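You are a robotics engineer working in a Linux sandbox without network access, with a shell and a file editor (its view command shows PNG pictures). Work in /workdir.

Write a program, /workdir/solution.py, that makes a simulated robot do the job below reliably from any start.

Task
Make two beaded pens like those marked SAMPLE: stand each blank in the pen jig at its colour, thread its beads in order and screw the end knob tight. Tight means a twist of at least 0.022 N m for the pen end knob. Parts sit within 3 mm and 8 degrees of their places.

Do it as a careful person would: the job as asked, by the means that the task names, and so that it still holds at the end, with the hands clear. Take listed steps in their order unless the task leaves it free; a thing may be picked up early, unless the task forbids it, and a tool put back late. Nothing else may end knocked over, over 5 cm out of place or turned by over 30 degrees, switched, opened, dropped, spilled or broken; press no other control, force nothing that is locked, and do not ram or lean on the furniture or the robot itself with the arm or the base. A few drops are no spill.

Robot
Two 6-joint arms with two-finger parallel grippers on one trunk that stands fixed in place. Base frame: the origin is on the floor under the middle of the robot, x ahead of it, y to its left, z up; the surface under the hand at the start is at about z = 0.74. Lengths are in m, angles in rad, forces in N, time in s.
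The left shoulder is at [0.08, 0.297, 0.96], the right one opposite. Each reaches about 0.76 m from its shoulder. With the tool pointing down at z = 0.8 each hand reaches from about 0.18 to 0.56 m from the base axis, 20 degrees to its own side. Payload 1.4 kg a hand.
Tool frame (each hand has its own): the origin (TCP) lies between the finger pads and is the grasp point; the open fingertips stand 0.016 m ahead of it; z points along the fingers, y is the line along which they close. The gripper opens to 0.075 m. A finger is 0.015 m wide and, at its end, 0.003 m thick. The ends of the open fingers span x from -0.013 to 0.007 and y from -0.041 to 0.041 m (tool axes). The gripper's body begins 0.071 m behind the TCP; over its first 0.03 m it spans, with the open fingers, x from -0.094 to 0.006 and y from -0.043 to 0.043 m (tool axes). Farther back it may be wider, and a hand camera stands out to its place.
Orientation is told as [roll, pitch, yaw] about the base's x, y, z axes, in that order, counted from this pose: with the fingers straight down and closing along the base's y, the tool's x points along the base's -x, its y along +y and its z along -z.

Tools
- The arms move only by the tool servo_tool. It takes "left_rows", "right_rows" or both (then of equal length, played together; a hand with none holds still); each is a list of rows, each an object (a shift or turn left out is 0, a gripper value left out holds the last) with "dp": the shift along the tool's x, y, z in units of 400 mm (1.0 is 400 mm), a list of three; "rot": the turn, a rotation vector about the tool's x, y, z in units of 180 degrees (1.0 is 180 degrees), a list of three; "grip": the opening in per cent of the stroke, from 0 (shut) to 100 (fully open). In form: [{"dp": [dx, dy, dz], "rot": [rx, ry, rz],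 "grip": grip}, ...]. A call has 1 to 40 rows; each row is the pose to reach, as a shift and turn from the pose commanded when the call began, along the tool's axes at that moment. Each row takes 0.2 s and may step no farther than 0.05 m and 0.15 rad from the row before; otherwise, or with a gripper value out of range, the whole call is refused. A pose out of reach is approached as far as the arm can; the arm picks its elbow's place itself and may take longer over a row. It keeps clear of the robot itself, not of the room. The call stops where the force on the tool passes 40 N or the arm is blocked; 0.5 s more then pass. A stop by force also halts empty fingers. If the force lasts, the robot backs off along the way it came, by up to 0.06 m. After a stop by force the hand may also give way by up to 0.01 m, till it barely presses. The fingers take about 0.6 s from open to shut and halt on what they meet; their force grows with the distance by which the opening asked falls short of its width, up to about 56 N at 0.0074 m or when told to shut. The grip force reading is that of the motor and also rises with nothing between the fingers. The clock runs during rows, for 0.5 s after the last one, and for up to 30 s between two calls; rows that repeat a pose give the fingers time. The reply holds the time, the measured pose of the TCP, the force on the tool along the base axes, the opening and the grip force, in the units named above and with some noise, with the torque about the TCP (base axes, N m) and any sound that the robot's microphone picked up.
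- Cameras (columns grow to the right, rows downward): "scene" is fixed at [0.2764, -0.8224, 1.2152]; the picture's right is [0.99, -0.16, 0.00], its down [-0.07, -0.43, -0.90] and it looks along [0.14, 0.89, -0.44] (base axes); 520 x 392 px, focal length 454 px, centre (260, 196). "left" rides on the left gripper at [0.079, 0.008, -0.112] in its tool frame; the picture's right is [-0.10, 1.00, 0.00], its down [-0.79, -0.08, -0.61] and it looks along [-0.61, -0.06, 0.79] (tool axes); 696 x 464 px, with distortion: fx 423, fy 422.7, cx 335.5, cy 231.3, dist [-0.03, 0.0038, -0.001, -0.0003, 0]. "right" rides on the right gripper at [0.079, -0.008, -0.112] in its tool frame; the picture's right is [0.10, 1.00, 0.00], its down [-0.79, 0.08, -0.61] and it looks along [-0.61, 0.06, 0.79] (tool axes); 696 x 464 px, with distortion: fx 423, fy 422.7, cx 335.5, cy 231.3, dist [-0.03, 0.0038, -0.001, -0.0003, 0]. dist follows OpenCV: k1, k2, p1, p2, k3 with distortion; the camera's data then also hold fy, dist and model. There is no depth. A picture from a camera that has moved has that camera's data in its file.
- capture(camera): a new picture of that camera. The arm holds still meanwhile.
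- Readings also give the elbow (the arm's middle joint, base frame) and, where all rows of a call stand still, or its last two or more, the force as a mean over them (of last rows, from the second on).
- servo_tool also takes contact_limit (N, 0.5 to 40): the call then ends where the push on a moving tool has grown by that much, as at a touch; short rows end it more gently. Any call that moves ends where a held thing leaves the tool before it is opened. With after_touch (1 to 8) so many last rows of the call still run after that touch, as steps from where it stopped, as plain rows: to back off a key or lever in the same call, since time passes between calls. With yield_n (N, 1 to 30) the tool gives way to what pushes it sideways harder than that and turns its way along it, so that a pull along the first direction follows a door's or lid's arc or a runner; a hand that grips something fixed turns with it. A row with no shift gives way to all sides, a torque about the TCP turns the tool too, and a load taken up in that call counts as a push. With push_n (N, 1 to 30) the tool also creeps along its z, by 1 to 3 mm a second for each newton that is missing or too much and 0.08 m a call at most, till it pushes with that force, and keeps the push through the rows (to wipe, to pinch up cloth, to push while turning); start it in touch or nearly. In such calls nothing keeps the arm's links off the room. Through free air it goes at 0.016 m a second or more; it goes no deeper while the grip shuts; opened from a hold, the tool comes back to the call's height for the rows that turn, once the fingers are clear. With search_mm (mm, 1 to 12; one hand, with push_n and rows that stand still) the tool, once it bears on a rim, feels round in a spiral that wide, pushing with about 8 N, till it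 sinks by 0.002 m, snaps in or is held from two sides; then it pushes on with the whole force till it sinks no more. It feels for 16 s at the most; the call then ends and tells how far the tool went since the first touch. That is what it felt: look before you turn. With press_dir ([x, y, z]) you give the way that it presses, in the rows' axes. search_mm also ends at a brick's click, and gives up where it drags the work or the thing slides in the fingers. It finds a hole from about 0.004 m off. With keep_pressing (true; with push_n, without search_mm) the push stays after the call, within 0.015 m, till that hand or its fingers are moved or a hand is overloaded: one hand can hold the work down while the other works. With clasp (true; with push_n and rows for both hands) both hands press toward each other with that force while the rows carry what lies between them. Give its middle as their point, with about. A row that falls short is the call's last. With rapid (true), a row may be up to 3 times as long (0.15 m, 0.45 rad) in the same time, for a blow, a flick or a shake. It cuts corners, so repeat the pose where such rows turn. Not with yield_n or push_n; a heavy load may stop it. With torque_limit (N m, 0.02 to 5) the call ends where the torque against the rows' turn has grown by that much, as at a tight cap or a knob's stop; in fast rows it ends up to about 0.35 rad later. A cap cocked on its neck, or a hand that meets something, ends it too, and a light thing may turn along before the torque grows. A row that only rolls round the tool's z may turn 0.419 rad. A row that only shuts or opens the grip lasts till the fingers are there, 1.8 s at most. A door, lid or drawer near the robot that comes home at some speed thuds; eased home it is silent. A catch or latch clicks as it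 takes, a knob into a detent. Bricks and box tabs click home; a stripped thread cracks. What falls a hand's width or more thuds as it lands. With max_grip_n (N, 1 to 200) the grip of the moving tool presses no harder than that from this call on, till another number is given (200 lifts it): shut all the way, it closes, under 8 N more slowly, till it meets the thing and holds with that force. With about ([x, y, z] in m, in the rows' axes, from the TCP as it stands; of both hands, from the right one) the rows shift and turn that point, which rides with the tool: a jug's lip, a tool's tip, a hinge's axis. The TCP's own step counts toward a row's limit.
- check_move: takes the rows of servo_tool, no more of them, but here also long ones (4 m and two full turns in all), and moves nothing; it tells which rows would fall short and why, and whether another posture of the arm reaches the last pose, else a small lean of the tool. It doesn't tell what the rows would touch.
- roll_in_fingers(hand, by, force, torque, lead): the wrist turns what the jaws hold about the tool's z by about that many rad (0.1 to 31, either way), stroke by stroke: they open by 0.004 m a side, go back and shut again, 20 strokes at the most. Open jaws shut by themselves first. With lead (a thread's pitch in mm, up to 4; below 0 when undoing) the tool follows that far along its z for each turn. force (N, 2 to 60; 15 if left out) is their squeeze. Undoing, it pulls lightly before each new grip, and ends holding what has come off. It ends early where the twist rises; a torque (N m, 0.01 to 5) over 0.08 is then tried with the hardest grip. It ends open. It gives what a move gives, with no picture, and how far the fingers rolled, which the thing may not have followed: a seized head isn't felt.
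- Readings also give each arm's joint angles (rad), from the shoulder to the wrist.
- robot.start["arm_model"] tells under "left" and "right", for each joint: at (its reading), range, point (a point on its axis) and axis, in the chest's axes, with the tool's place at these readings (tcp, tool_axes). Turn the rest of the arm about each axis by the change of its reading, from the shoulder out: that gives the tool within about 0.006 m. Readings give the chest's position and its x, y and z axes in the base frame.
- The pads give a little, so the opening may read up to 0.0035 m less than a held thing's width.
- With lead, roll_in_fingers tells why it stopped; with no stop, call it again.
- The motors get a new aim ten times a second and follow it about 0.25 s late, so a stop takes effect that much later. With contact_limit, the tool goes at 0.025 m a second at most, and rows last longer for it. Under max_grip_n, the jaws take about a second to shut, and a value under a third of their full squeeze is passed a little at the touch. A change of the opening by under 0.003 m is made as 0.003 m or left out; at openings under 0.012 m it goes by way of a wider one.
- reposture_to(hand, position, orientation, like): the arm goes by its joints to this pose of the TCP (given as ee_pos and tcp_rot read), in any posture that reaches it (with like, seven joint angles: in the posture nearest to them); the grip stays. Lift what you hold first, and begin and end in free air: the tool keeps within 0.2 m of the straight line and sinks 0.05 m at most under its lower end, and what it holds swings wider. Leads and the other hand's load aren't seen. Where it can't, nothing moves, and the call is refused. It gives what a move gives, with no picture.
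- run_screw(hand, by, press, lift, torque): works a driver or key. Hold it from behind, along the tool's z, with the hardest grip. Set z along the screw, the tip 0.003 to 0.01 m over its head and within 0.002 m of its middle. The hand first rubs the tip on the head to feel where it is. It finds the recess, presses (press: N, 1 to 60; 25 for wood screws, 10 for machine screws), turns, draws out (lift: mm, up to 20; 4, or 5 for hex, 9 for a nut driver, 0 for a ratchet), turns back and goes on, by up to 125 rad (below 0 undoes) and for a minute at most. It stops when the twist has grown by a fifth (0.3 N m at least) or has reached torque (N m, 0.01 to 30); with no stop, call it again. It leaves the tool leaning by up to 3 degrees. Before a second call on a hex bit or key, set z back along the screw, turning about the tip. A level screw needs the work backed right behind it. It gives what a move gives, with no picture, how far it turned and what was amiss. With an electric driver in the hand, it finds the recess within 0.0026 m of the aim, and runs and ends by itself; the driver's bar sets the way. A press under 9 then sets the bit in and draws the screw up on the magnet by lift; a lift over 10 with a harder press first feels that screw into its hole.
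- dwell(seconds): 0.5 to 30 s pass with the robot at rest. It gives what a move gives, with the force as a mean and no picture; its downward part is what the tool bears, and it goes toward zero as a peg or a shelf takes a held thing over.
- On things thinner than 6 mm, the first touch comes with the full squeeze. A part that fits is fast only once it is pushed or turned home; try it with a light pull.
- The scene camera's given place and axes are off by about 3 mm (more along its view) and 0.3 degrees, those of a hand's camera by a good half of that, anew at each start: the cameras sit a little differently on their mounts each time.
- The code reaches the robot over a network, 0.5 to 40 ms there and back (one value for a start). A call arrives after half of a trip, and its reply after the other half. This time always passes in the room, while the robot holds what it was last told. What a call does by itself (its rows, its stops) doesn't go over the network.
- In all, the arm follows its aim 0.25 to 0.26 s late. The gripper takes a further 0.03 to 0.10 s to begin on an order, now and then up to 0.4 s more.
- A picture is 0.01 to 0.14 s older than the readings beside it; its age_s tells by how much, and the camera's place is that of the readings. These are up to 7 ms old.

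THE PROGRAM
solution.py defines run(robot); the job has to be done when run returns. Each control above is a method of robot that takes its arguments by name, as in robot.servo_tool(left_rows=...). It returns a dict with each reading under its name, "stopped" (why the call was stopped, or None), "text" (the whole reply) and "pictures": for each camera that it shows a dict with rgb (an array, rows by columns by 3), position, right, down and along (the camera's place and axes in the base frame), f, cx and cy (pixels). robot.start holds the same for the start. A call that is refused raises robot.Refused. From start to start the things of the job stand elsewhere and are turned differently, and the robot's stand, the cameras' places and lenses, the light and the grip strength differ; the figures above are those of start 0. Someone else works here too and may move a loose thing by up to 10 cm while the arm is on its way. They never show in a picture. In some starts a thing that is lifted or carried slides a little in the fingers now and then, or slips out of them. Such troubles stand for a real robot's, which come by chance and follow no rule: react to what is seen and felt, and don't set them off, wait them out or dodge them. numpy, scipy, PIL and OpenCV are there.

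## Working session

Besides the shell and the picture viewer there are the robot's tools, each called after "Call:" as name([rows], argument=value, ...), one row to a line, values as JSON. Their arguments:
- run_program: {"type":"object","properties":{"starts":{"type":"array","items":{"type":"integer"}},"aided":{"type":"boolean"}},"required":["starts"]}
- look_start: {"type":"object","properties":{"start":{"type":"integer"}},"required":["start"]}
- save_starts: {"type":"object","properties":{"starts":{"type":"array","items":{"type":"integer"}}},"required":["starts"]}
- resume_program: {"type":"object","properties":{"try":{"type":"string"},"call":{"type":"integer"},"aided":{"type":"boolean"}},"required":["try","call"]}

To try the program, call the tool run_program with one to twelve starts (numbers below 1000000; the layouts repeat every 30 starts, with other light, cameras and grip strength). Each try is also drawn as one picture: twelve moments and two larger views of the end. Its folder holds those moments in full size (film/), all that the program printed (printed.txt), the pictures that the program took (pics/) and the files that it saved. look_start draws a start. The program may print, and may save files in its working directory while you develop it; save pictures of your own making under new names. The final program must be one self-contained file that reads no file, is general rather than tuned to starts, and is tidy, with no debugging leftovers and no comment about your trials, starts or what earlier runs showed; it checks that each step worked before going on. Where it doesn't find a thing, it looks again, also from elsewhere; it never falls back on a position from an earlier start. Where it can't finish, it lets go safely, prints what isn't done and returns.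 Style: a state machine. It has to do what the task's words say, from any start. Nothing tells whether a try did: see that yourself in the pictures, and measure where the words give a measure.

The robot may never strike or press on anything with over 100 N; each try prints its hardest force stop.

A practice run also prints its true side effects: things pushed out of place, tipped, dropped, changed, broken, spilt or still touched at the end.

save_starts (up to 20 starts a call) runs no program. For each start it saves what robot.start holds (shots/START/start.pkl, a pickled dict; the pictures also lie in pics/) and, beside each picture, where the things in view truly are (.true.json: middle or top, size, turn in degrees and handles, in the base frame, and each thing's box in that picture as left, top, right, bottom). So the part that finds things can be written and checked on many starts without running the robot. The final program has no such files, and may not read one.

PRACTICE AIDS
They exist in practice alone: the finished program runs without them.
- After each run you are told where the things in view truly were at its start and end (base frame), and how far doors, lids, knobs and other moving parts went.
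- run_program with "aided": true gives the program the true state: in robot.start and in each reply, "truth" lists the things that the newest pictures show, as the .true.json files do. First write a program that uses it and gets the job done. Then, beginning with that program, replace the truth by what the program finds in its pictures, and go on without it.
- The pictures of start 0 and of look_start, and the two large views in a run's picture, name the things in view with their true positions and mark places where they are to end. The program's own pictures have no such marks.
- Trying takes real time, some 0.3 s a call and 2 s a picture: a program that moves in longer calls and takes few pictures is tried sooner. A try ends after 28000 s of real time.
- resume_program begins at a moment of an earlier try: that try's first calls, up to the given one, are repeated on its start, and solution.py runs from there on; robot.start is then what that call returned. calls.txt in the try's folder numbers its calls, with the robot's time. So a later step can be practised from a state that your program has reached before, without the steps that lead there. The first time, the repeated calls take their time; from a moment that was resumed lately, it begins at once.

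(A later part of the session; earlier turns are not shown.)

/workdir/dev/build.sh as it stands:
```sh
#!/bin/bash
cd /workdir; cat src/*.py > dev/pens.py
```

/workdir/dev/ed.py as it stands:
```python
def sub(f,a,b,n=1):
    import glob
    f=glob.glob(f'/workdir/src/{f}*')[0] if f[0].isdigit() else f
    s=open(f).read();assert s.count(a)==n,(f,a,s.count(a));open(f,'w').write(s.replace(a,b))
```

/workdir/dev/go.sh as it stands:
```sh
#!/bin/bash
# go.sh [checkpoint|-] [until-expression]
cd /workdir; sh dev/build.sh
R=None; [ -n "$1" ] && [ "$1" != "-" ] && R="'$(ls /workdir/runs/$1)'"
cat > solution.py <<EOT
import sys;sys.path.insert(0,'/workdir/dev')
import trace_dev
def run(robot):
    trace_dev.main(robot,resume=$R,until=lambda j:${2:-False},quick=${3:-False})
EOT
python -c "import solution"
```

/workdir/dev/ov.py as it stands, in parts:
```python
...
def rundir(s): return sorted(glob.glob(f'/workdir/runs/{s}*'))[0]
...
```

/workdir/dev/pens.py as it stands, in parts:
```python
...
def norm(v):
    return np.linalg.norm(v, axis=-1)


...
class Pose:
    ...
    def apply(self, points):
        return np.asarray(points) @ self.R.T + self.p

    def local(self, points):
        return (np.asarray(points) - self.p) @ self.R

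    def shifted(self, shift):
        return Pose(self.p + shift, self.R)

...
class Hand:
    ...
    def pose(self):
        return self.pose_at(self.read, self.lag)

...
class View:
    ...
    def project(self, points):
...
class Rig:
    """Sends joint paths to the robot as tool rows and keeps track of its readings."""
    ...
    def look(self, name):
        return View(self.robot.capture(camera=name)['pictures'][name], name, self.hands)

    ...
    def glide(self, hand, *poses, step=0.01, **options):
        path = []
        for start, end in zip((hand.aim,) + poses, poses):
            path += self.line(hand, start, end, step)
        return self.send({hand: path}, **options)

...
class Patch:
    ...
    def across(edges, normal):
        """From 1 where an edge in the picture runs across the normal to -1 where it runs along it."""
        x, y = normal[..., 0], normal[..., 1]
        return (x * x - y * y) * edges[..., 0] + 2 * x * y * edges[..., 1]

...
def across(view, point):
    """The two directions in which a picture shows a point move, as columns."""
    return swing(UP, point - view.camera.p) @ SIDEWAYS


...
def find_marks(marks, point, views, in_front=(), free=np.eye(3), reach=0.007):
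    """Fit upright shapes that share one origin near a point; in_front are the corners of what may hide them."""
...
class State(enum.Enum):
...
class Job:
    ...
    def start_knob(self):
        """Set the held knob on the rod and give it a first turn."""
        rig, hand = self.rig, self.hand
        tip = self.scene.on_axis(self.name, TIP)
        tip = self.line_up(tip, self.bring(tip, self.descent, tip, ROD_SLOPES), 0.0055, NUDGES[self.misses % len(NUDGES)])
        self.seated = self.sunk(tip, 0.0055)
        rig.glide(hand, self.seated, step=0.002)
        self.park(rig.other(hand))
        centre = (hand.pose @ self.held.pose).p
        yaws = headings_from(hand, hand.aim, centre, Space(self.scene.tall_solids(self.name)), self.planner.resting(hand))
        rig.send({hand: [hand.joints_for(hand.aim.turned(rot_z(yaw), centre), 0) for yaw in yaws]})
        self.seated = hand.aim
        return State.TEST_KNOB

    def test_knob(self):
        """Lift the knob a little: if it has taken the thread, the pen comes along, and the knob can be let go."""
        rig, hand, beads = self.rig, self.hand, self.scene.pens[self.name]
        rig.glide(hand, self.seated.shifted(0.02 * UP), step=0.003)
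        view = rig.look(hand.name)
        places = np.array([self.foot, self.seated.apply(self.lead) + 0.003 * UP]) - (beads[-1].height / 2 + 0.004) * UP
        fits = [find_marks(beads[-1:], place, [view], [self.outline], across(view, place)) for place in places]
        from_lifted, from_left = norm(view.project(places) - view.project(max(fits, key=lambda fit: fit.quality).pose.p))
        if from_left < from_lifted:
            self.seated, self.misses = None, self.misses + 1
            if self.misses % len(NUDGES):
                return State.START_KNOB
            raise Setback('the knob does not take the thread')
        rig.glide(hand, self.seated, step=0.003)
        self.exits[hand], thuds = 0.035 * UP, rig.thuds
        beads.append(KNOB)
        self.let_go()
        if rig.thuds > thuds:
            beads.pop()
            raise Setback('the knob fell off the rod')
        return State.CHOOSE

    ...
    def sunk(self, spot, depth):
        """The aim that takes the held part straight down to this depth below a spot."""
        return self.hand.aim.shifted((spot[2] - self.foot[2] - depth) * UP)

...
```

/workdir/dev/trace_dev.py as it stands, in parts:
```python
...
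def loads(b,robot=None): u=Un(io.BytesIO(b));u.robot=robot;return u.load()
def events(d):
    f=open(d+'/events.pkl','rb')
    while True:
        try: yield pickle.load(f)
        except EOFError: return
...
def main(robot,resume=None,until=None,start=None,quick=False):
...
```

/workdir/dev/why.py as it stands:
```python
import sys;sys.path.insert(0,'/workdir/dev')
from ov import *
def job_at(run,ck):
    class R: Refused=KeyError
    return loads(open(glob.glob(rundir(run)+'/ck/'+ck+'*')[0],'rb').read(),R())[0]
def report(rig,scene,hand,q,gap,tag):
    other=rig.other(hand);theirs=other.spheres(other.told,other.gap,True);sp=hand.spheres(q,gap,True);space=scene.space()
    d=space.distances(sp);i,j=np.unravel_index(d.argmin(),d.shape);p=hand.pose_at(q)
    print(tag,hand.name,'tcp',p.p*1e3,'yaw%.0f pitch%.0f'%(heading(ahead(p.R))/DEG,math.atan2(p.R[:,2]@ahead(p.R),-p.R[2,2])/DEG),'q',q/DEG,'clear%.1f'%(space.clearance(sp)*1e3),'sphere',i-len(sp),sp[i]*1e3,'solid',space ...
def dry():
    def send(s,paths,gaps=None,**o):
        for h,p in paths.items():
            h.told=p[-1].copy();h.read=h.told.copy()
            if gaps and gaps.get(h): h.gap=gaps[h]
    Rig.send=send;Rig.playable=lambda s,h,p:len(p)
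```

View /workdir/runs/045_start45/film.png

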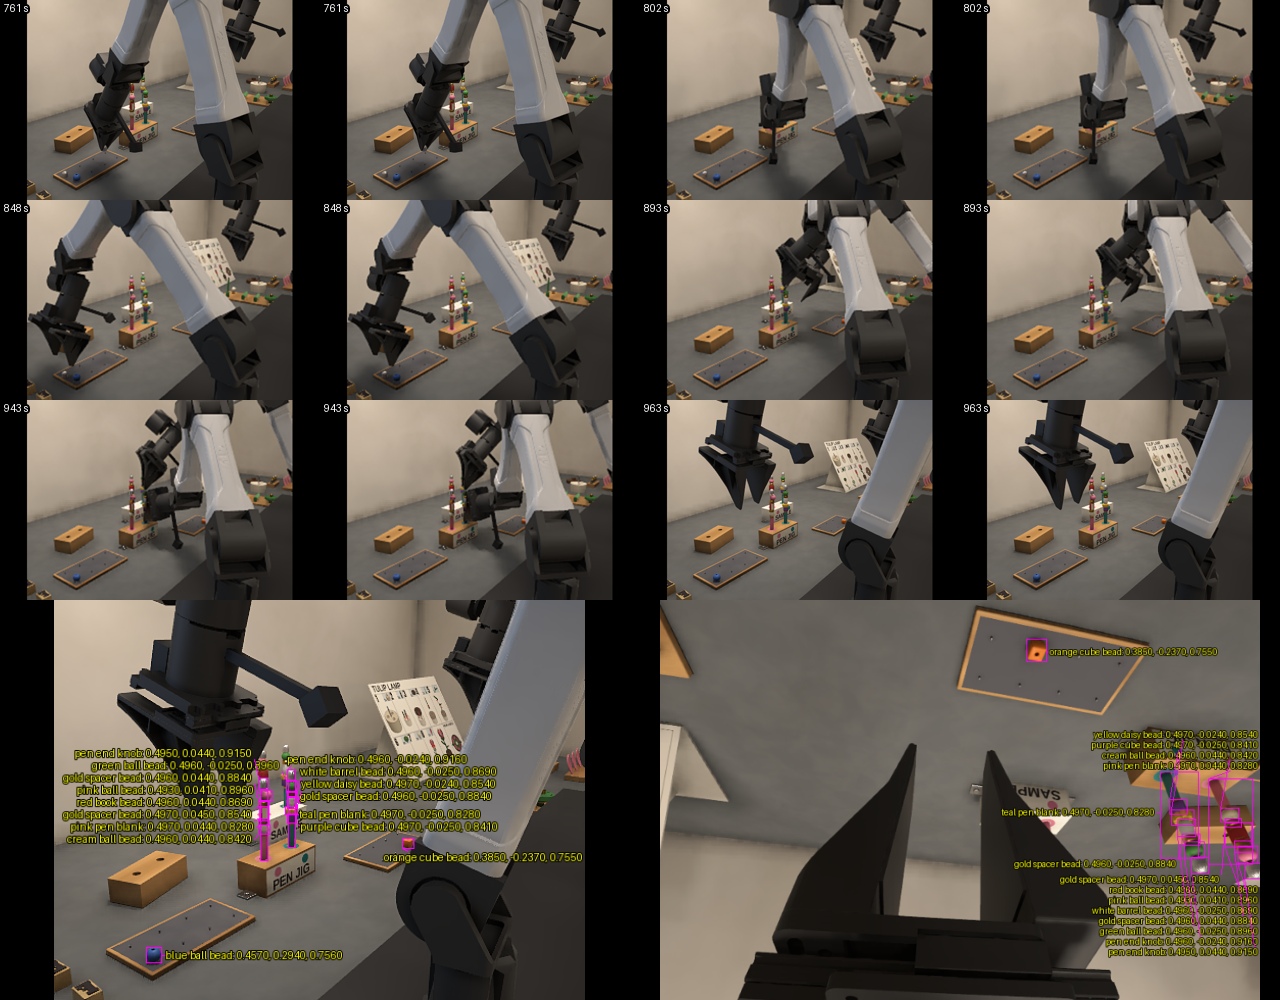

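```bash
cd /workdir; awk '$1>=764 && $1<=778' runs/045_start45/moves.txt | cut -c1-170; awk '$1>=676 && $1<=714' runs/045_start45/moves.txt | cut -c1-170; rm -f tmp/a.png; python dev/ov.py 4 find_marks 045_start45:682-703 045_start45:774-794
```

```text
764 l 4 t898.1 grip [498.  -25.7 925. ] lag [ 1.3  1.  -2.2] dq [-0.24, 0.6, -0.69, 0.43, -0.11, -0.05] gap13.2 F [8.0, -9.7, 1.6] 
765 l 4 t899.4 grip [497.  -24.8 925. ] lag [ 1.2  2.2 -1.9] dq [-0.25, 0.51, -0.67, 0.66, -0.2, -0.04] gap13.2 F [1.8, -2.8, 1.5] 
766 l 4 t900.8 grip [496.7 -25.8 925. ] lag [ 0.6  1.5 -1.7] dq [-0.11, 0.51, -0.72, 0.74, -0.19, 0.1] gap13.2 F [3.6, -4.9, 0.6] 
769 l 6 t903.1 grip [497.5 -26.3 917.7] lag [1.4 1.  2.3] dq [-0.16, 0.56, -1.66, 1.41, -0.12, -0.03] gap13.2 F [1.5, -2.7, 1.9] 
771 r 17 t907.1 grip [ 294.7 -328.6  994.7] lag [0.4 1.4 0.1] dq [0.02, -0.09, 0.05, -0.1, -0.36, -0.19] gap74.9 F [0.0, 0.4, -0.3] 
772 l 8 t909.2 grip [497.6 -27.7 917.1] lag [ 1.8 -1.6  1.7] dq [0.04, 0.11, -0.29, -0.3, 0.43, 0.08] gap13.2 F [2.0, -2.1, 0.3] 
773 l 7 t911.2 grip [492.3 -23.3 918.8] lag [ -3.4   2.9 -16.5] dq [-0.04, 1.08, 1.12, -0.37, 0.34, 0.08] gap13.2 F [-0.5, 0.3, -4.1] 
775 l 7 t913.2 grip [497.6 -26.5 917.1] lag [ 1.8 -0.3  1.7] dq [-0.11, 0.01, -0.2, -0.2, 0.28, 0.06] gap13.2 F [1.1, -1.0, 1.0] 
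776 l 1 t914.1 grip [496.2 -26.3 916.1] lag [ 0.4 -0.1  0.7] dq [-0.13, 0.03, -0.23, 0.19, -0.01, 0.02] gap28.4 F [0.5, -0.9, 0.2] 
777 l 7 t916.1 grip [496.  -26.1 943.9] lag [ 0.2  0.1 -6.5] dq [-0.1, 0.63, 0.23, -0.37, 0.01, 0.02] gap28.4 F [-0.4, 0.7, -0.7] 
677 l 6 t776.5 grip [500.3  44.8 916.5] lag [0.6 0.4 3.5] dq [-0.05, -0.56, 0.3, -0.29, 0.04, -0.28] gap13.2 F [4.8, -4.5, 4.7] 
679 r 15 t780.1 grip [ 294.8 -328.9  991.6] lag [ 0.4  1.2 -3. ] dq [0.06, 0.21, 0.49, -0.48, -0.24, -0.25] gap74.9 F [-0.7, 0.3, -2.2] 
680 l 8 t782.3 grip [500.7  41.6 916.2] lag [ 1.3 -2.1  3.2] dq [0.06, -0.12, -0.3, -0.16, 0.23, 0.34] gap13.2 F [3.3, -2.1, 2.7] 
681 l 7 t784.2 grip [499.5  42.6 927.8] lag [ 0.1 -1.  -5.3] dq [-0.12, 0.5, 0.34, -0.62, -0.3, 0.02] gap13.2 F [-0.8, -0.4, -0.9] 
683 l 7 t786.2 grip [499.5  42.8 916.1] lag [ 0.2 -0.8  3.1] dq [-0.14, -0.24, -0.21, 0.16, -0.3, 0.01] gap13.2 F [0.1, 0.2, 1.0] 
684 l 1 t787.2 grip [499.6  43.1 916.1] lag [ 0.3 -0.5  3.1] dq [-0.08, -0.24, -0.23, 0.22, -0.18, 0.04] gap28.4 F [0.2, -0.5, 1.7] 
685 l 7 t789.1 grip [498.4  43.8 942. ] lag [-0.9  0.2 -6. ] dq [-0.08, 0.56, 0.22, -0.07, -0.18, 0.01] gap28.4 F [-0.9, -0.5, -1.4] 
687 l 16 t794.3 grip [466.   74.2 816. ] lag [ 0.5 -1.1  1.5] dq [0.0, -0.03, -0.03, -0.31, 0.08, 0.29] gap36.3 F [0.3, 0.1, 0.9] 
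689 l 7 t796.3 grip [495.   49.1 813.4] lag [1.1 1.8 1. ] dq [-0.17, 0.05, 0.21, -0.66, -0.16, -0.12] gap36.3 F [-1.8, 0.3, 1.2] 
690 l 4 t797.6 grip [493.5  49.4 803.8] lag [-0.4  2.2 -0.7] dq [-0.16, -0.03, 0.28, -0.14, -0.21, -0.16] gap36.3 F [-0.6, 0.1, 1.3] 
691 l 4 t799.0 grip [495.2  48.7 804.9] lag [ 0.6  2.5 -0.1] dq [-0.25, -0.03, 0.16, -0.12, -0.27, -0.27] gap36.3 F [-1.5, 0.6, -1.3] 
692 l 4 t800.3 grip [493.9  48.2 804.8] lag [-0.1  2.6  0.2] dq [-0.19, -0.19, 0.33, -0.08, -0.19, -0.3] gap36.3 F [-1.6, 1.0, 1.4] 
693 l 1 t802.4 grip [495.3  46.8 805.9] lag [1.3 1.1 1.2] dq [-0.04, -0.01, 0.06, -0.39, 0.09, -0.02] gap10.9 F [0.3, 0.5, 0.5] {'max_grip_n': 22}
695 r 16 t806.2 grip [496.8  42.5 944.7] lag [ 0.2 -2.6 -0.1] dq [-0.11, -0.28, 0.43, -0.08, -0.08, -0.29] gap27.7 F [-8.2, -6.1, -1.1] 
700 r 10 t808.8 grip [498.4  43.4 936.3] lag [ 1.7 -1.6  1.5] dq [-0.24, 0.12, -0.64, 0.43, -0.38, -0.09] gap27.7 F [5.7, 6.5, 2.3] 
702 r 18 t813.1 grip [495.4  45.8 934.7] lag [-1.2  0.8 -0.1] dq [0.02, -0.37, 0.75, -0.52, 0.03, 0.34] gap27.7 F [2.2, 0.8, 0.1] 
704 r 3 t814.4 grip [495.8  45.3 912.5] lag [-1.   1.5 -3.8] dq [0.07, 0.23, 0.4, -0.54, 0.03, 0.44] gap27.7 F [6.2, 3.1, 2.0] 
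705 r 1 t816.2 grip [495.9  45.4 916.3] lag [-0.9  1.6  0.1] dq [0.21, 0.51, -1.02, 0.77, -0.03, -0.06] gap13.2 F [8.3, 3.0, 1.2] {'max_grip_n': 18.0}
706 r 9 t818.8 grip [496.6  44.9 916.2] lag [-0.6  0.8 -0.9] dq [0.04, 0.12, -0.08, 0.07, -0.56, -0.0] gap13.2 F [7.7, 6.0, 0.3] {'torque_limit': 0.045}
707 r 1 t819.7 grip [497.6  44.8 916.5] lag [ 0.5  0.7 -0.5] dq [-0.08, 0.23, -0.3, 0.12, -0.31, -0.03] gap28.1 F [-0.7, -0.8, -0.3] 
708 r 12 t822.6 grip [496.7  46.  919.8] lag [-0.1  2.1  3.5] dq [0.11, 0.05, -0.83, 0.45, 0.09, -0.04] gap28.1 F [-1.5, -0.6, 0.6] 
709 r 1 t824.3 grip [496.2  45.5 913.6] lag [-0.7  1.6 -2.7] dq [0.24, 0.36, -0.15, -0.05, 0.16, -0.04] gap13.2 F [-10.0, -5.6, -1.1] {'max_grip_n': 18.0}
710 r 9 t828.7 grip [496.9  44.6 913.7] lag [-0.2  0.4 -3.3] dq [0.02, 0.23, 0.33, -0.49, -0.48, -0.17] gap13.2 F [2.7, 1.4, 0.0] {'torque_limit': 0.045}
711 r 1 t829.8 grip [496.7  44.6 913.6] lag [-0.4  0.5 -3.4] dq [-0.04, 0.25, 0.32, -0.45, -0.49, 0.01] gap28.4 F [0.6, 0.0, -0.3] 
712 r 7 t831.9 grip [497.6  44.7 949.9] lag [ 0.4  0.6 -2.2] dq [0.01, 0.36, -0.19, 0.01, -0.32, 0.05] gap28.4 F [-6.1, -7.3, -1.9] 
714 r 17 t836.0 grip [ 296.6 -328.6  993.6] lag [ 2.3  1.5 -1. ] dq [0.34, 0.35, -0.03, -0.41, 0.13, 0.33] gap28.4 F [1.5, 0.8, 0.4] 
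```

View /workdir/tmp/a.png

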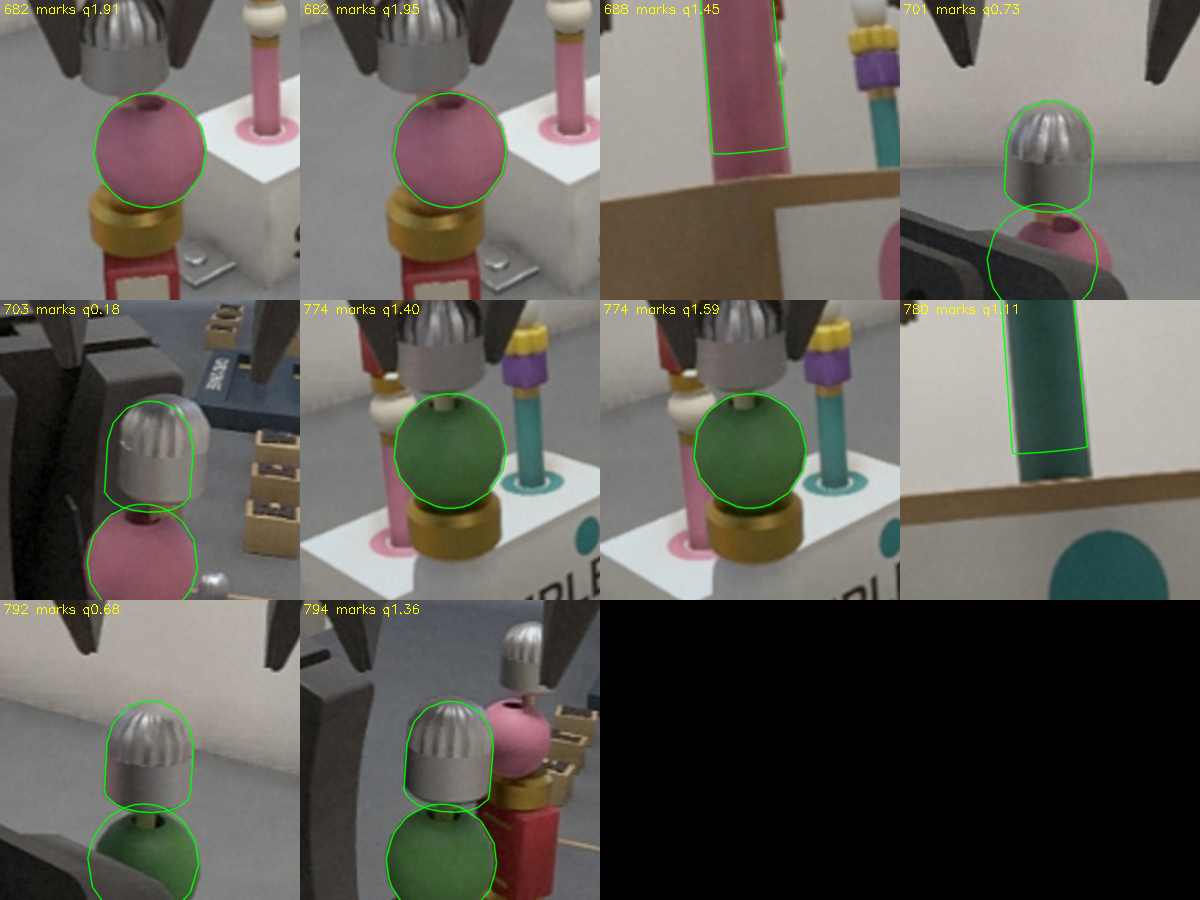

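```bash
cd /workdir; rm -f tmp/a.png; python dev/ov.py 4 find_tip 043_start45:671 044_start45:671 045_start45:671 045_start45:676; python - <<'EOF'
import sys;sys.path.insert(0,'/workdir/dev')
from ov import *
for run in ('043_start45','044_start45','045_start45'):
    for c,st,name,b,r in events(rundir(run)):
        if name=='find_tip' and c==671:
            vs=loads(b)[0][2]
            print(run,[(t['name'],t['centre'],t['tilt']) for t in vs[0].truth if 'pink' in t['name']])
EOF
```

```text
043_start45 [('pink pen blank', [0.497, 0.044, 0.828], 2), ('pink ball bead', [0.496, 0.042, 0.896], 2)]
044_start45 [('pink pen blank', [0.497, 0.044, 0.828], 2), ('pink ball bead', [0.496, 0.042, 0.896], 2)]
045_start45 [('pink pen blank', [0.497, 0.044, 0.828], 2), ('pink ball bead', [0.496, 0.042, 0.896], 2)]
```

View /workdir/tmp/a.png

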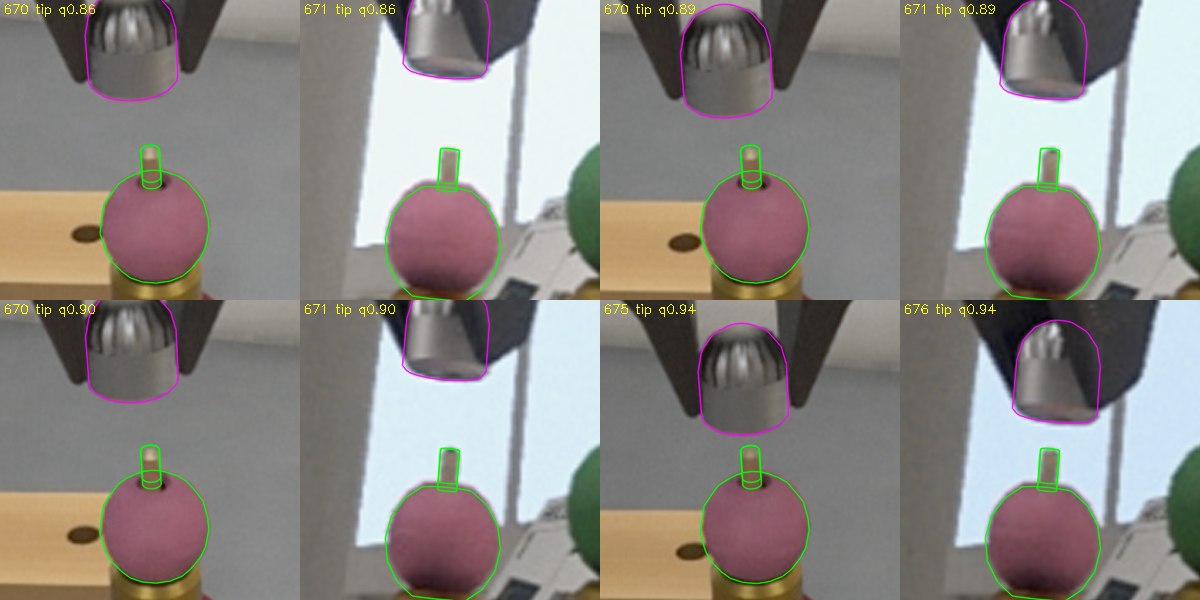

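```bash
cd /workdir; cat > tmp/t28.py <<'EOF'
import sys;sys.path.insert(0,'/workdir/dev')
from ov import *
import trace_dev
trace_dev.rgb_of=lambda p:np.zeros(1)
for run in sorted(glob.glob('/workdir/runs/03[5-9]*')+glob.glob('/workdir/runs/04*')):
    if not os.path.exists(run+'/events.pkl'): continue
    out=[];seen=set()
    for c,st,name,b,r in events(run):
        if name in('find_marks','find_tip') and st in('start_knob','test_knob','tighten'):
            try: vs=loads(b)[0][2]
            except Exception: continue
            T=vs[-1].truth
            for nm in('pink ball','green ball'):
                B=[t for t in T if nm in t['name'] and t['centre'][2]>.88]
                if not B: continue
                p=np.array(B[0]['centre']);G=[np.array(t['centre']) for t in T if 'gold' in t['name'] and norm(np.array(t['centre'])-p)<.018]
                if G and norm((G[0]-p)[:2])>.0021: out.append(f'{c}:{st}:{nm[0]}{np.round((p-G[0])[:2]*1e3).astype(int).tolist()}')
    print(run[-11:],out[:6])
EOF
python tmp/t28.py 2>&1 | cut -c1-200; awk '$1>=680 && $1<=690' runs/044_start45/moves.txt | cut -c1-170;  awk '$1>=686 && $1<=694' runs/043_start45/moves.txt | cut -c1-170; grep "grasp" runs/043_start45/log.txt | sed -n 13,14p
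```

```text
035_start30 []
035_start31 []
035_start33 []
035_start35 []
035_start37 []
035_start48 []
038_start60 []
038_start67 ['1173:start_knob:p[-2, -1]']
039_start61 []
039_start62 []
039_start63 []
039_start65 []
039_start70 []
039_start76 []
039_start78 []
039_start97 []
041_start41 []
041_start47 []
041_start50 []
041_start52 []
043_start36 []
043_start42 []
043_start43 []
043_start44 []
043_start45 ['826:start_knob:p[3, 1]', '831:start_knob:p[3, 1]', '836:start_knob:p[3, 1]', '846:start_knob:p[3, 1]', '851:start_knob:p[3, 1]', '860:start_knob:p[5, 1]']
043_start49 []
044_start45 ['690:test_knob:p[-2, -3]', '690:test_knob:p[-2, -3]', '700:start_knob:p[1, -3]', '705:start_knob:p[1, -3]', '710:start_knob:p[0, -3]', '725:start_knob:p[1, -2]']
045_start45 ['682:test_knob:p[-2, -2]', '682:test_knob:p[-2, -2]', '688:tighten:p[-2, -2]', '701:tighten:p[-2, -2]', '703:tighten:p[-2, -2]', '745:start_knob:p[-3, -3]']
680 l 4 t780.0 grip [498.1  43.9 922.8] lag [-0.3  2.  -1.8] dq [-0.11, 0.03, 0.26, 0.03, -0.07, -0.08] gap13.2 F [3.4, -3.1, 1.8] 
681 l 4 t781.4 grip [498.4  43.7 923.1] lag [-0.3  2.1 -1.8] dq [-0.1, 0.09, 0.17, 0.13, -0.08, -0.08] gap13.2 F [-1.0, -0.1, -0.3] 
682 l 4 t782.7 grip [498.5  43.3 923.3] lag [-0.4  1.7 -1.8] dq [-0.03, 0.13, 0.08, 0.19, -0.05, -0.07] gap13.2 F [0.4, 0.2, 1.8] 
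685 l 6 t785.0 grip [499.4  43.5 916.7] lag [0.5 1.9 2.6] dq [-0.06, 0.16, -0.89, 0.99, 0.19, -0.06] gap13.2 F [2.3, -2.7, 3.0] 
687 r 15 t788.6 grip [ 293.7 -327.5  994.6] lag [-0.6  2.5  0. ] dq [0.41, -0.13, 0.08, 0.11, 0.01, 0.38] gap74.9 F [3.1, -1.6, 1.6] 
688 l 8 t790.7 grip [499.1  41.4 916.5] lag [ 1.7 -0.   2.3] dq [-0.04, -0.29, 0.2, -0.56, 0.48, -0.03] gap13.2 F [5.3, -4.6, 2.3] 
689 l 7 t792.7 grip [498.5  41.5 928.2] lag [ 1.2  0.  -5.9] dq [0.02, 0.35, 0.86, -1.29, 0.39, -0.06] gap13.2 F [5.6, -3.3, 0.0] 
686 l 4 t785.8 grip [499.3  43.6 920.8] lag [ 1.1  1.7 -2.3] dq [-0.1, 0.03, 0.5, -0.53, 0.12, -0.11] gap13.2 F [6.4, -6.1, 1.3] 
687 l 4 t787.1 grip [498.9  43.9 922.2] lag [ 0.7  2.  -2.2] dq [-0.11, -0.14, 0.78, -0.68, 0.16, -0.18] gap13.2 F [1.2, -1.6, 1.8] 
690 l 5 t789.2 grip [498.9  44.2 916.4] lag [0.8 2.3 2. ] dq [-0.04, -0.4, 0.35, -0.19, 0.31, -0.24] gap13.2 F [-3.0, 3.2, 1.0] 
693 l 6 t791.5 grip [498.9  43.7 938.4] lag [ 0.1  0.9 -1.5] dq [-0.08, -0.28, 0.85, -0.71, 0.05, -0.29] gap13.2 F [-4.2, 3.7, -3.0] 
694 l 4 t792.8 grip [498.9  43.8 929.6] lag [ 0.1  1.  -1.2] dq [-0.08, -0.13, 0.53, -0.43, 0.09, -0.25] gap13.2 F [0.7, 0.1, -0.1] 
   grasp right 60/30 g14 z4>38/30
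   grasp left -22/25 g14 z4>-30/25
```

```bash
cd /workdir; cat > solution.py <<'EOF'
import sys;sys.path.insert(0,'/workdir/dev')
import trace_dev
from trace_dev import *
def start(job):
    send=Rig.send
    def probe(tag):
        v=job.rig.look('left')
        print('  PROBE',tag,[(t['name'][:9],np.round(np.array(t['centre'])*1e3).astype(int).tolist(),t['tilt']) for t in v.truth if abs(t['centre'][1]-.044)<.01 and abs(t['centre'][0]-.497)<.01 and any(k in t['name'] for k in('pink','knob','gold'))])
    def s2(s,paths,gaps=None,**o):
        if not job.seated: return send(s,paths,gaps,**o)
        (h,p),=paths.items()
        if job.state is State.TEST_KNOB:
            for q in p: r=send(s,{h:[q]},gaps,**o);probe('row')
        else: r=send(s,paths,gaps,**o);probe(h.name)
        return r
    Rig.send=s2
def run(robot):
    trace_dev.main(robot,resume='/workdir/runs/043_start45/ck/663_start_knob.pkl',until=lambda j:j.state is State.TIGHTEN or sum(j.setbacks.values())>=1,start=start)
EOF
```

```text
(no output)
```

Call:
resume_program(try="043_start45", call=663, aided=true)

```text
start 45: the program ran to its end; ended at 800 s after 57 calls; force stops 0; side effects: none; picture: runs/046_start45/film.png
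truly, at the start (base frame, m): pink pen blank middle [0.651, 0.131, 0.827], turned -74.0 degrees; cream ball bead middle [0.533, -0.099, 0.748], turned -9.0 degrees; gold spacer bead middle [0.386, -0.283, 0.752], turned -91.0 degrees; red book bead middle [0.554, 0.204, 0.751], turned 157.0 degrees; gold spacer bead middle [0.626, -0.025, 0.744], turned -12.0 degrees; pink ball bead middle [0.317, 0.021, 0.748], turned 30.0 degrees; teal pen blank middle [0.635, 0.189, 0.827], turned -74.0 degrees; purple cube bead middle [0.516, 0.192, 0.755], turned -166.0 degrees; yellow daisy bead middle [0.434, -0.284, 0.753], turned -91.0 degrees; white barrel bead middle [0.375, -0.001, 0.75], turned 53.0 degrees; gold spacer bead middle [0.388, -0.191, 0.752], turned -91.0 degrees; green ball bead middle [0.652, 0.031, 0.748], turned -92.0 degrees; pen end knob middle [0.495, 0.302, 0.756], turned 147.0 degrees; pen end knob middle [0.458, 0.202, 0.756], turned -90.0 degrees; orange cube bead middle [0.387, -0.237, 0.755], turned -91.0 degrees; blue ball bead middle [0.458, 0.294, 0.756], turned -90.0 degrees
truly, at the end (base frame, m): pink pen blank middle [0.497, 0.044, 0.828], turned -119.0 degrees; cream ball bead middle [0.497, 0.044, 0.842], turned 3.0 degrees; gold spacer bead middle [0.497, 0.043, 0.854], turned -117.0 degrees; red book bead middle [0.497, 0.044, 0.869], turned 140.0 degrees; gold spacer bead middle [0.498, -0.026, 0.884], turned -9.0 degrees; pink ball bead middle [0.495, 0.043, 0.896], turned 11.0 degrees; teal pen blank middle [0.498, -0.026, 0.828], turned -58.0 degrees; purple cube bead middle [0.498, -0.026, 0.841], turned 140.0 degrees; yellow daisy bead middle [0.498, -0.025, 0.854], turned -57.0 degrees; white barrel bead middle [0.498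, -0.026, 0.869], turned 45.0 degrees; gold spacer bead middle [0.496, 0.043, 0.884], turned -85.0 degrees; green ball bead middle [0.497, -0.026, 0.896], turned -98.0 degrees; pen end knob middle [0.495, 0.302, 0.756], turned 146.0 degrees; pen end knob middle [0.495, 0.043, 0.916], turned -108.0 degrees; pen blank holder middle [0.639, 0.16, 0.76], turned -74.0 degrees; bead board middle [0.481, 0.225, 0.746], turned -90.0 degrees

SUM calls 720 t 800 real 63 pens {'pink': 6, 'teal': 5} tight set() setbacks []
```

```bash
cd /workdir; grep "PROBE\|==" runs/046_start45/log.txt | cut -c1-260
```

```text
== 663 start_knob ('pink', 5) t0 real0
  PROBE left [('pink pen ', [497, 44, 828], 1), ('gold spac', [498, 44, 854], 1), ('pink ball', [496, 44, 896], 1), ('gold spac', [497, 44, 884], 1), ('pen end k', [497, 43, 916], 1)]
  PROBE right [('pink pen ', [498, 44, 828], 1), ('gold spac', [498, 44, 854], 1), ('pink ball', [496, 44, 896], 1), ('gold spac', [497, 44, 884], 1), ('pen end k', [496, 43, 916], 1)]
  PROBE left [('pink pen ', [497, 44, 828], 1), ('gold spac', [497, 43, 854], 1), ('pink ball', [496, 43, 896], 1), ('gold spac', [497, 43, 884], 1), ('pen end k', [496, 42, 916], 1)]
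== 688 test_knob ('pink', 5) t786 real34
  PROBE row [('pink pen ', [497, 44, 828], 1), ('gold spac', [497, 43, 854], 1), ('pink ball', [496, 43, 896], 1), ('gold spac', [497, 43, 884], 1), ('pen end k', [496, 42, 916], 1)]
  PROBE row [('pink pen ', [497, 44, 829], 1), ('gold spac', [497, 43, 855], 1), ('pink ball', [496, 43, 897], 1), ('gold spac', [497, 43, 885], 1), ('pen end k', [496, 42, 917], 1)]
  PROBE row [('pink pen ', [497, 44, 831], 1), ('gold spac', [497, 43, 857], 1), ('pink ball', [496, 43, 899], 1), ('gold spac', [497, 43, 887], 1), ('pen end k', [496, 42, 919], 1)]
  PROBE row [('pink pen ', [497, 44, 833], 1), ('gold spac', [497, 43, 859], 1), ('pink ball', [496, 43, 901], 1), ('gold spac', [497, 43, 889], 1), ('pen end k', [496, 43, 921], 1)]
  PROBE row [('pink pen ', [497, 44, 836], 1), ('gold spac', [497, 43, 862], 1), ('pink ball', [496, 43, 904], 1), ('gold spac', [497, 43, 892], 1), ('pen end k', [496, 43, 924], 1)]
  PROBE row [('pink pen ', [497, 44, 840], 1), ('gold spac', [497, 44, 866], 1), ('pink ball', [495, 43, 908], 1), ('gold spac', [496, 44, 896], 1), ('pen end k', [495, 43, 928], 1)]
  PROBE row [('pink pen ', [497, 44, 843], 1), ('gold spac', [497, 43, 869], 1), ('pink ball', [495, 43, 911], 1), ('gold spac', [496, 43, 899], 1), ('pen end k', [496, 43, 931], 1)]
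  PROBE row [('pink pen ', [497, 44, 843], 1), ('gold spac', [497, 43, 869], 1), ('pink ball', [495, 43, 911], 1), ('gold spac', [496, 43, 899], 1), ('pen end k', [496, 43, 930], 1)]
  PROBE row [('pink pen ', [497, 44, 839], 1), ('gold spac', [497, 43, 865], 1), ('pink ball', [495, 43, 907], 1), ('gold spac', [496, 43, 895], 1), ('pen end k', [495, 43, 927], 1)]
  PROBE row [('pink pen ', [497, 44, 838], 1), ('gold spac', [497, 44, 864], 1), ('pink ball', [495, 43, 906], 1), ('gold spac', [496, 43, 894], 1), ('pen end k', [495, 43, 926], 1)]
  PROBE row [('pink pen ', [497, 44, 836], 1), ('gold spac', [497, 43, 862], 1), ('pink ball', [495, 43, 904], 1), ('gold spac', [496, 43, 892], 1), ('pen end k', [495, 43, 924], 1)]
  PROBE row [('pink pen ', [497, 44, 833], 1), ('gold spac', [497, 44, 859], 1), ('pink ball', [495, 44, 901], 1), ('gold spac', [496, 44, 889], 1), ('pen end k', [495, 43, 921], 1)]
  PROBE row [('pink pen ', [497, 44, 830], 1), ('gold spac', [497, 43, 856], 1), ('pink ball', [495, 43, 898], 1), ('gold spac', [496, 43, 886], 1), ('pen end k', [495, 43, 918], 1)]
  PROBE row [('pink pen ', [497, 44, 828], 1), ('gold spac', [497, 43, 854], 1), ('pink ball', [496, 43, 896], 1), ('gold spac', [497, 43, 884], 1), ('pen end k', [496, 43, 916], 1)]
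  PROBE row [('pink pen ', [497, 44, 828], 1), ('gold spac', [497, 43, 854], 1), ('pink ball', [495, 43, 896], 1), ('gold spac', [496, 43, 884], 1), ('pen end k', [495, 43, 916], 1)]
```

```bash
cd /workdir; sed -i 's/if job.state is State.TEST_KNOB:/if False:/' solution.py; cat runs/045_start45/calls.txt | sed -n 672,690p | cut -c1-200
```

```text
672 771.6 s servo_tool
673 772.9 s servo_tool
674 774.2 s servo_tool
675 774.2 s capture
676 774.3 s capture
677 776.5 s servo_tool
678 776.6 s check_move
679 780.1 s servo_tool
680 782.3 s servo_tool
681 784.2 s servo_tool
682 784.2 s capture
683 786.2 s servo_tool
684 787.2 s servo_tool
685 789.1 s servo_tool
686 790.6 s check_move
687 794.3 s servo_tool
688 794.3 s capture
689 796.3 s servo_tool
690 797.6 s servo_tool
```

Call:
resume_program(try="043_start45", call=663, aided=true)

```text
start 45: the program ran to its end; ended at 793 s after 33 calls; force stops 0; side effects: none; picture: runs/047_start45/film.png
truly, at the start (base frame, m): pink pen blank middle [0.651, 0.131, 0.827], turned -74.0 degrees; cream ball bead middle [0.533, -0.099, 0.748], turned -9.0 degrees; gold spacer bead middle [0.386, -0.283, 0.752], turned -91.0 degrees; red book bead middle [0.554, 0.204, 0.751], turned 157.0 degrees; gold spacer bead middle [0.626, -0.025, 0.744], turned -12.0 degrees; pink ball bead middle [0.317, 0.021, 0.748], turned 30.0 degrees; teal pen blank middle [0.635, 0.189, 0.827], turned -74.0 degrees; purple cube bead middle [0.516, 0.192, 0.755], turned -166.0 degrees; yellow daisy bead middle [0.434, -0.284, 0.753], turned -91.0 degrees; white barrel bead middle [0.375, -0.001, 0.75], turned 53.0 degrees; gold spacer bead middle [0.388, -0.191, 0.752], turned -91.0 degrees; green ball bead middle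 [0.652, 0.031, 0.748], turned -92.0 degrees; pen end knob middle [0.495, 0.302, 0.756], turned 147.0 degrees; pen end knob middle [0.458, 0.202, 0.756], turned -90.0 degrees; orange cube bead middle [0.387, -0.237, 0.755], turned -91.0 degrees; blue ball bead middle [0.458, 0.294, 0.756], turned -90.0 degrees
truly, at the end (base frame, m): pink pen blank middle [0.497, 0.044, 0.828], turned -118.0 degrees; cream ball bead middle [0.497, 0.043, 0.842], turned 6.0 degrees; gold spacer bead middle [0.497, 0.043, 0.854], turned -111.0 degrees; red book bead middle [0.496, 0.043, 0.869], turned 145.0 degrees; gold spacer bead middle [0.498, -0.026, 0.884], turned -9.0 degrees; pink ball bead middle [0.495, 0.042, 0.896], turned 45.0 degrees; teal pen blank middle [0.498, -0.026, 0.828], turned -58.0 degrees; purple cube bead middle [0.498, -0.026, 0.841], turned 140.0 degrees; yellow daisy bead middle [0.498, -0.025, 0.854], turned -57.0 degrees; white barrel bead middle [0.498, -0.026, 0.869], turned 45.0 degrees; gold spacer bead middle [0.496, 0.043, 0.884], turned -78.0 degrees; green ball bead middle [0.497, -0.026, 0.896], turned -98.0 degrees; pen end knob middle [0.495, 0.302, 0.756], turned 146.0 degrees; pen end knob middle [0.495, 0.042, 0.916], turned -108.0 degrees; pen blank holder middle [0.639, 0.16, 0.76], turned -74.0 degrees; bead board middle [0.481, 0.225, 0.746], turned -90.0 degrees

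SUM calls 696 t 793 real 53 pens {'pink': 6, 'teal': 5} tight set() setbacks []
```

```bash
cd /workdir; grep "PROBE\|==\|find_marks" runs/047_start45/log.txt | cut -c1-260
```

```text
== 663 start_knob ('pink', 5) t0 real0
  PROBE left [('pink pen ', [498, 44, 828], 1), ('gold spac', [498, 43, 854], 1), ('pink ball', [496, 42, 896], 1), ('gold spac', [497, 43, 884], 1), ('pen end k', [496, 42, 916], 1)]
  PROBE right [('pink pen ', [498, 44, 828], 1), ('gold spac', [498, 43, 854], 1), ('pink ball', [496, 43, 896], 1), ('gold spac', [497, 43, 884], 1), ('pen end k', [496, 42, 916], 1)]
  PROBE left [('pink pen ', [498, 44, 828], 2), ('gold spac', [498, 42, 854], 2), ('pink ball', [497, 41, 896], 2), ('gold spac', [497, 42, 884], 2), ('pen end k', [497, 41, 916], 2)]
== 688 test_knob ('pink', 5) t786 real40
  PROBE left [('pink pen ', [497, 44, 839], 2), ('gold spac', [497, 43, 865], 2), ('pink ball', [495, 42, 907], 2), ('gold spac', [496, 42, 895], 2), ('pen end k', [496, 42, 927], 2)]
   691 find_marks pink ball q1.68 seen0.85 d[-0.5 -0.1 -0.6] at[495.9  41.7 907.2] foot[ 0.5  0.1 12.6]
   691 find_marks pink ball q1.64 seen0.86 d[ 4.4 -2.6  7.7] at[499.9  39.  904.4] foot[-3.6  2.8 15.5]
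  PROBE left [('pink pen ', [497, 44, 828], 2), ('gold spac', [497, 43, 854], 2), ('pink ball', [496, 42, 896], 2), ('gold spac', [496, 43, 884], 2), ('pen end k', [496, 42, 916], 2)]
  PROBE left [('pink pen ', [497, 44, 828], 2), ('gold spac', [497, 43, 854], 2), ('pink ball', [495, 42, 896], 2), ('gold spac', [496, 43, 884], 2), ('pen end k', [495, 42, 916], 2)]
```

```bash
cd /workdir; python - <<'EOF'
import sys;sys.path.insert(0,'dev')
from ed import sub
sub('80','''        rig.glide(hand, self.seated.shifted(0.02 * UP), step=0.003)
        view = rig.look(hand.name)
        places = np.array([self.foot, self.seated.apply(self.lead) + 0.003 * UP]) - (beads[-1].height / 2 + 0.004) * UP
        fits = [find_marks(beads[-1:], place, [view], [self.outline], across(view, place)) for place in places]
        from_lifted, from_left = norm(view.project(places) - view.project(max(fits, key=lambda fit: fit.quality).pose.p))
        if from_left < from_lifted:
''','''
        def find_bead(*places):
            view = rig.look(hand.name)
            fits = [find_marks(beads[-1:], place, [view], [self.outline], across(view, place)) for place in places]
            return view, max(fits, key=lambda fit: fit.quality).pose.p

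        rig.glide(hand, self.seated, step=0.002)
        low, (_, left) = hand.pose, find_bead(self.foot - (beads[-1].height / 2 + 0.004) * UP)
        for _ in range(6):
            if hand.pose.p[2] < low.p[2] + 0.006:
                rig.glide(hand, hand.aim.shifted(0.004 * UP), step=0.002)
        lifted = hand.pose.apply(low.local(left))
        view, seen = find_bead(lifted, left)
        from_lifted, from_left = norm(view.project(np.array([lifted, left])) - view.project(seen))
        if lifted[2] - left[2] > 0.004 and from_left < from_lifted:
''')
sub('80','''        rig.glide(hand, self.seated, step=0.003)
        self.exits''','''        rig.glide(hand, self.seated, step=0.002)
        self.exits''')
sub('80','''0.0055, NUDGES[self.misses % len(NUDGES)])
        self.seated = self.sunk(tip, 0.0055)''','''0.0055, NUDGES[self.misses % len(NUDGES)])
        self.seated = self.sunk(tip, 0.0055)''')
EOF
sh dev/go.sh 043_start45/ck/663_start_knob.pkl "j.state is trace_dev.State.TIGHTEN or sum(j.setbacks.values())>=1" True
```

```text
(no output)
```

Call:
resume_program(try="043_start45", call=663, aided=true)

```text
start 45: the program ran to its end; ended at 803 s after 37 calls; force stops 0; side effects: none; picture: runs/048_start45/film.png
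truly, at the start (base frame, m): pink pen blank middle [0.651, 0.131, 0.827], turned -74.0 degrees; cream ball bead middle [0.533, -0.099, 0.748], turned -9.0 degrees; gold spacer bead middle [0.386, -0.283, 0.752], turned -91.0 degrees; red book bead middle [0.554, 0.204, 0.751], turned 157.0 degrees; gold spacer bead middle [0.626, -0.025, 0.744], turned -12.0 degrees; pink ball bead middle [0.317, 0.021, 0.748], turned 30.0 degrees; teal pen blank middle [0.635, 0.189, 0.827], turned -74.0 degrees; purple cube bead middle [0.516, 0.192, 0.755], turned -166.0 degrees; yellow daisy bead middle [0.434, -0.284, 0.753], turned -91.0 degrees; white barrel bead middle [0.375, -0.001, 0.75], turned 53.0 degrees; gold spacer bead middle [0.388, -0.191, 0.752], turned -91.0 degrees; green ball bead middle [0.652, 0.031, 0.748], turned -92.0 degrees; pen end knob middle [0.495, 0.302, 0.756], turned 147.0 degrees; pen end knob middle [0.458, 0.202, 0.756], turned -90.0 degrees; orange cube bead middle [0.387, -0.237, 0.755], turned -91.0 degrees; blue ball bead middle [0.458, 0.294, 0.756], turned -90.0 degrees
truly, at the end (base frame, m): pink pen blank middle [0.497, 0.044, 0.828], turned -120.0 degrees; cream ball bead middle [0.497, 0.043, 0.842], turned 3.0 degrees; gold spacer bead middle [0.497, 0.043, 0.854], turned -113.0 degrees; red book bead middle [0.496, 0.042, 0.869], turned 143.0 degrees; gold spacer bead middle [0.498, -0.026, 0.884], turned -9.0 degrees; pink ball bead middle [0.495, 0.043, 0.896], turned 42.0 degrees; teal pen blank middle [0.498, -0.026, 0.828], turned -58.0 degrees; purple cube bead middle [0.498, -0.026, 0.841], turned 140.0 degrees; yellow daisy bead middle [0.498, -0.025, 0.854], turned -57.0 degrees; white barrel bead middle [0.498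, -0.026, 0.869], turned 45.0 degrees; gold spacer bead middle [0.496, 0.043, 0.884], turned -80.0 degrees; green ball bead middle [0.497, -0.026, 0.896], turned -98.0 degrees; pen end knob middle [0.495, 0.302, 0.756], turned 146.0 degrees; pen end knob middle [0.496, 0.042, 0.916], turned -108.0 degrees; pen blank holder middle [0.639, 0.16, 0.76], turned -74.0 degrees; bead board middle [0.481, 0.225, 0.746], turned -90.0 degrees

SUM calls 700 t 803 real 62 pens {'pink': 6, 'teal': 5} tight set() setbacks []
```

```bash
cd /workdir; grep "==\|find_marks\|^[a-zA-Z]" runs/048_start45/log.txt | cut -c1-200; tail -9 runs/048_start45/moves.txt | cut -c1-120
```

```text
== 663 start_knob ('pink', 5) t0 real0
== 691 test_knob ('pink', 5) t794 real45
   693 find_marks pink ball q1.76 seen0.86 d[-0.4  0.2 -0.8] at[496.5  41.8 895.1] foot[ 0.4 -0.2 12.8]
   697 find_marks pink ball q1.74 seen0.85 d[ 0. -0.  0.] at[496.4  41.9 901.3] foot[ 0.5 -0.2 12.8]
   697 find_marks pink ball q1.72 seen0.88 d[ 2.4 -1.5  4.5] at[498.9  40.3 899.6] foot[-2.   1.4 14.5]
Not done: the pink pen is not screwed tight.
Not done: the teal pen lacks end knob.
690 r 15 t792.0 grip [ 295.4 -328.5  993.5] lag [ 1.   1.6 -1.1] dq [0.13, 0.43, -0.11, -0.04, -0.26, -0.09] gap74.9 F [
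691 l 8 t794.2 grip [498.3  41.1 916.3] lag [ 1.3 -0.1  1.1] dq [0.06, 0.12, -0.4, 0.16, 0.73, 0.19] gap13.2 F [-4.2, 1.
692 l 1 t794.9 grip [498.   40.8 916.2] lag [ 1.1 -0.4  1.1] dq [0.04, 0.12, -0.4, 0.19, 0.54, 0.05] gap13.2 F [0.2, -0.
694 l 3 t796.1 grip [497.7  41.2 916.6] lag [ 0.8  0.  -2.5] dq [0.02, 0.26, 0.2, -0.47, 0.56, 0.04] gap13.2 F [-0.6, -1
695 l 3 t797.2 grip [498.   41.  919.2] lag [ 1.1 -0.1 -3.9] dq [0.04, 0.47, 0.14, -0.52, 0.55, -0.0] gap13.2 F [0.1, 0.
696 l 3 t798.4 grip [498.   40.9 922.4] lag [ 1.1 -0.2 -4.8] dq [0.02, 0.55, 0.19, -0.59, 0.52, -0.01] gap13.2 F [1.0, -
698 l 7 t800.4 grip [497.9  40.8 916.3] lag [ 0.9 -0.3  1.2] dq [0.01, 0.09, -0.38, 0.21, 0.42, 0.01] gap13.2 F [1.8, -1
699 l 1 t801.3 grip [497.9  40.9 916.3] lag [ 0.9 -0.2  1.2] dq [-0.03, 0.09, -0.38, 0.21, 0.35, 0.04] gap28.4 F [1.7, -
700 l 7 t803.2 grip [496.9  42.3 946.2] lag [-0.1  1.1 -4. ] dq [-0.17, 0.41, 0.05, 0.07, 0.14, 0.03] gap28.4 F [-1.1, -
```

```bash
cd /workdir/dev; cat tplan3.py; python tplan3.py 4 7 2>&1 | tail -20 | cut -c1-250; ls ../shots | tr '\n' ' '
```

```text
from why import *
import tplan,time,json
from multiprocessing import Pool
def scenes():
    out={}
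    for n in (0,1,2,5,8,10,11,16,17,18,22,28):
        sc,parts=pickle.load(open(f'/workdir/tmp/scene{n}.pkl','rb'));sc.parts=[Part(tplan.KINDS[k],p,q) for k,p,q in parts];out[n]=sc
    for d in sorted(glob.glob('/workdir/runs/0[2-9]*/ck')):
        run=d.split('/')[-2]
        if run<'028': continue
        f=sorted(glob.glob(d+'/*_choose.pkl'),key=lambda f:int(os.path.basename(f).split('_')[0]))
        if f and int(os.path.basename(f[0]).split('_')[0])<80: out[int(run.split('start')[1])%30]=job_at(run,os.path.basename(f[0])).scene
    return out
REC={n:[tplan.KINDS[k] for k in r] for n,r in tplan.REC.items()}
S=scenes()
def one(n):
    sc=S[n];pl=Planner(tplan.R(),sc);out=[]
    for name,k in [(n_,BLANKS[n_]) for n_ in BLANKS]+[(n_,k) for n_ in REC for k in REC[n_][:-1]]+[(n_,KNOB) for n_ in REC]:
        c=[p for p in sc.parts if p.kind is k]
        if not c: out.append(k.name+' missing');continue
        p=max(c,key=lambda p:p.quality);g=pl.grasp(p,name);sc.parts.remove(p)
        e=g and g.hand.solve(g.pose.shifted(p.pose.p))[2]/DEG
        if not g or e<52 or g.delivery is None: out.append(f'{k.name} {(p.pose.p[:2]*1e3).round()} {tplan.desc(g)} e{e or 0:.0f}')
        if k.blank: sc.pens[name]=[]
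        else: sc.pens[name].append(k)
    return f'{n} '+' | '.join(out)
if __name__=='__main__':
    with Pool(2) as p:
        for l in p.imap(one,[int(a) for a in sys.argv[1:]] or sorted(S)): print(l,flush=True)
4 green ball [545. -14.] NONE e0
7 gold spacer [ 463. -308.] r-70/20 g12 z5>RELAY e102 | green ball [566. -22.] NONE e0
0 1 10 11 12 13 14 15 16 17 18 19 2 20 21 22 23 24 25 26 27 28 29 3 4 5 6 7 8 9 
```

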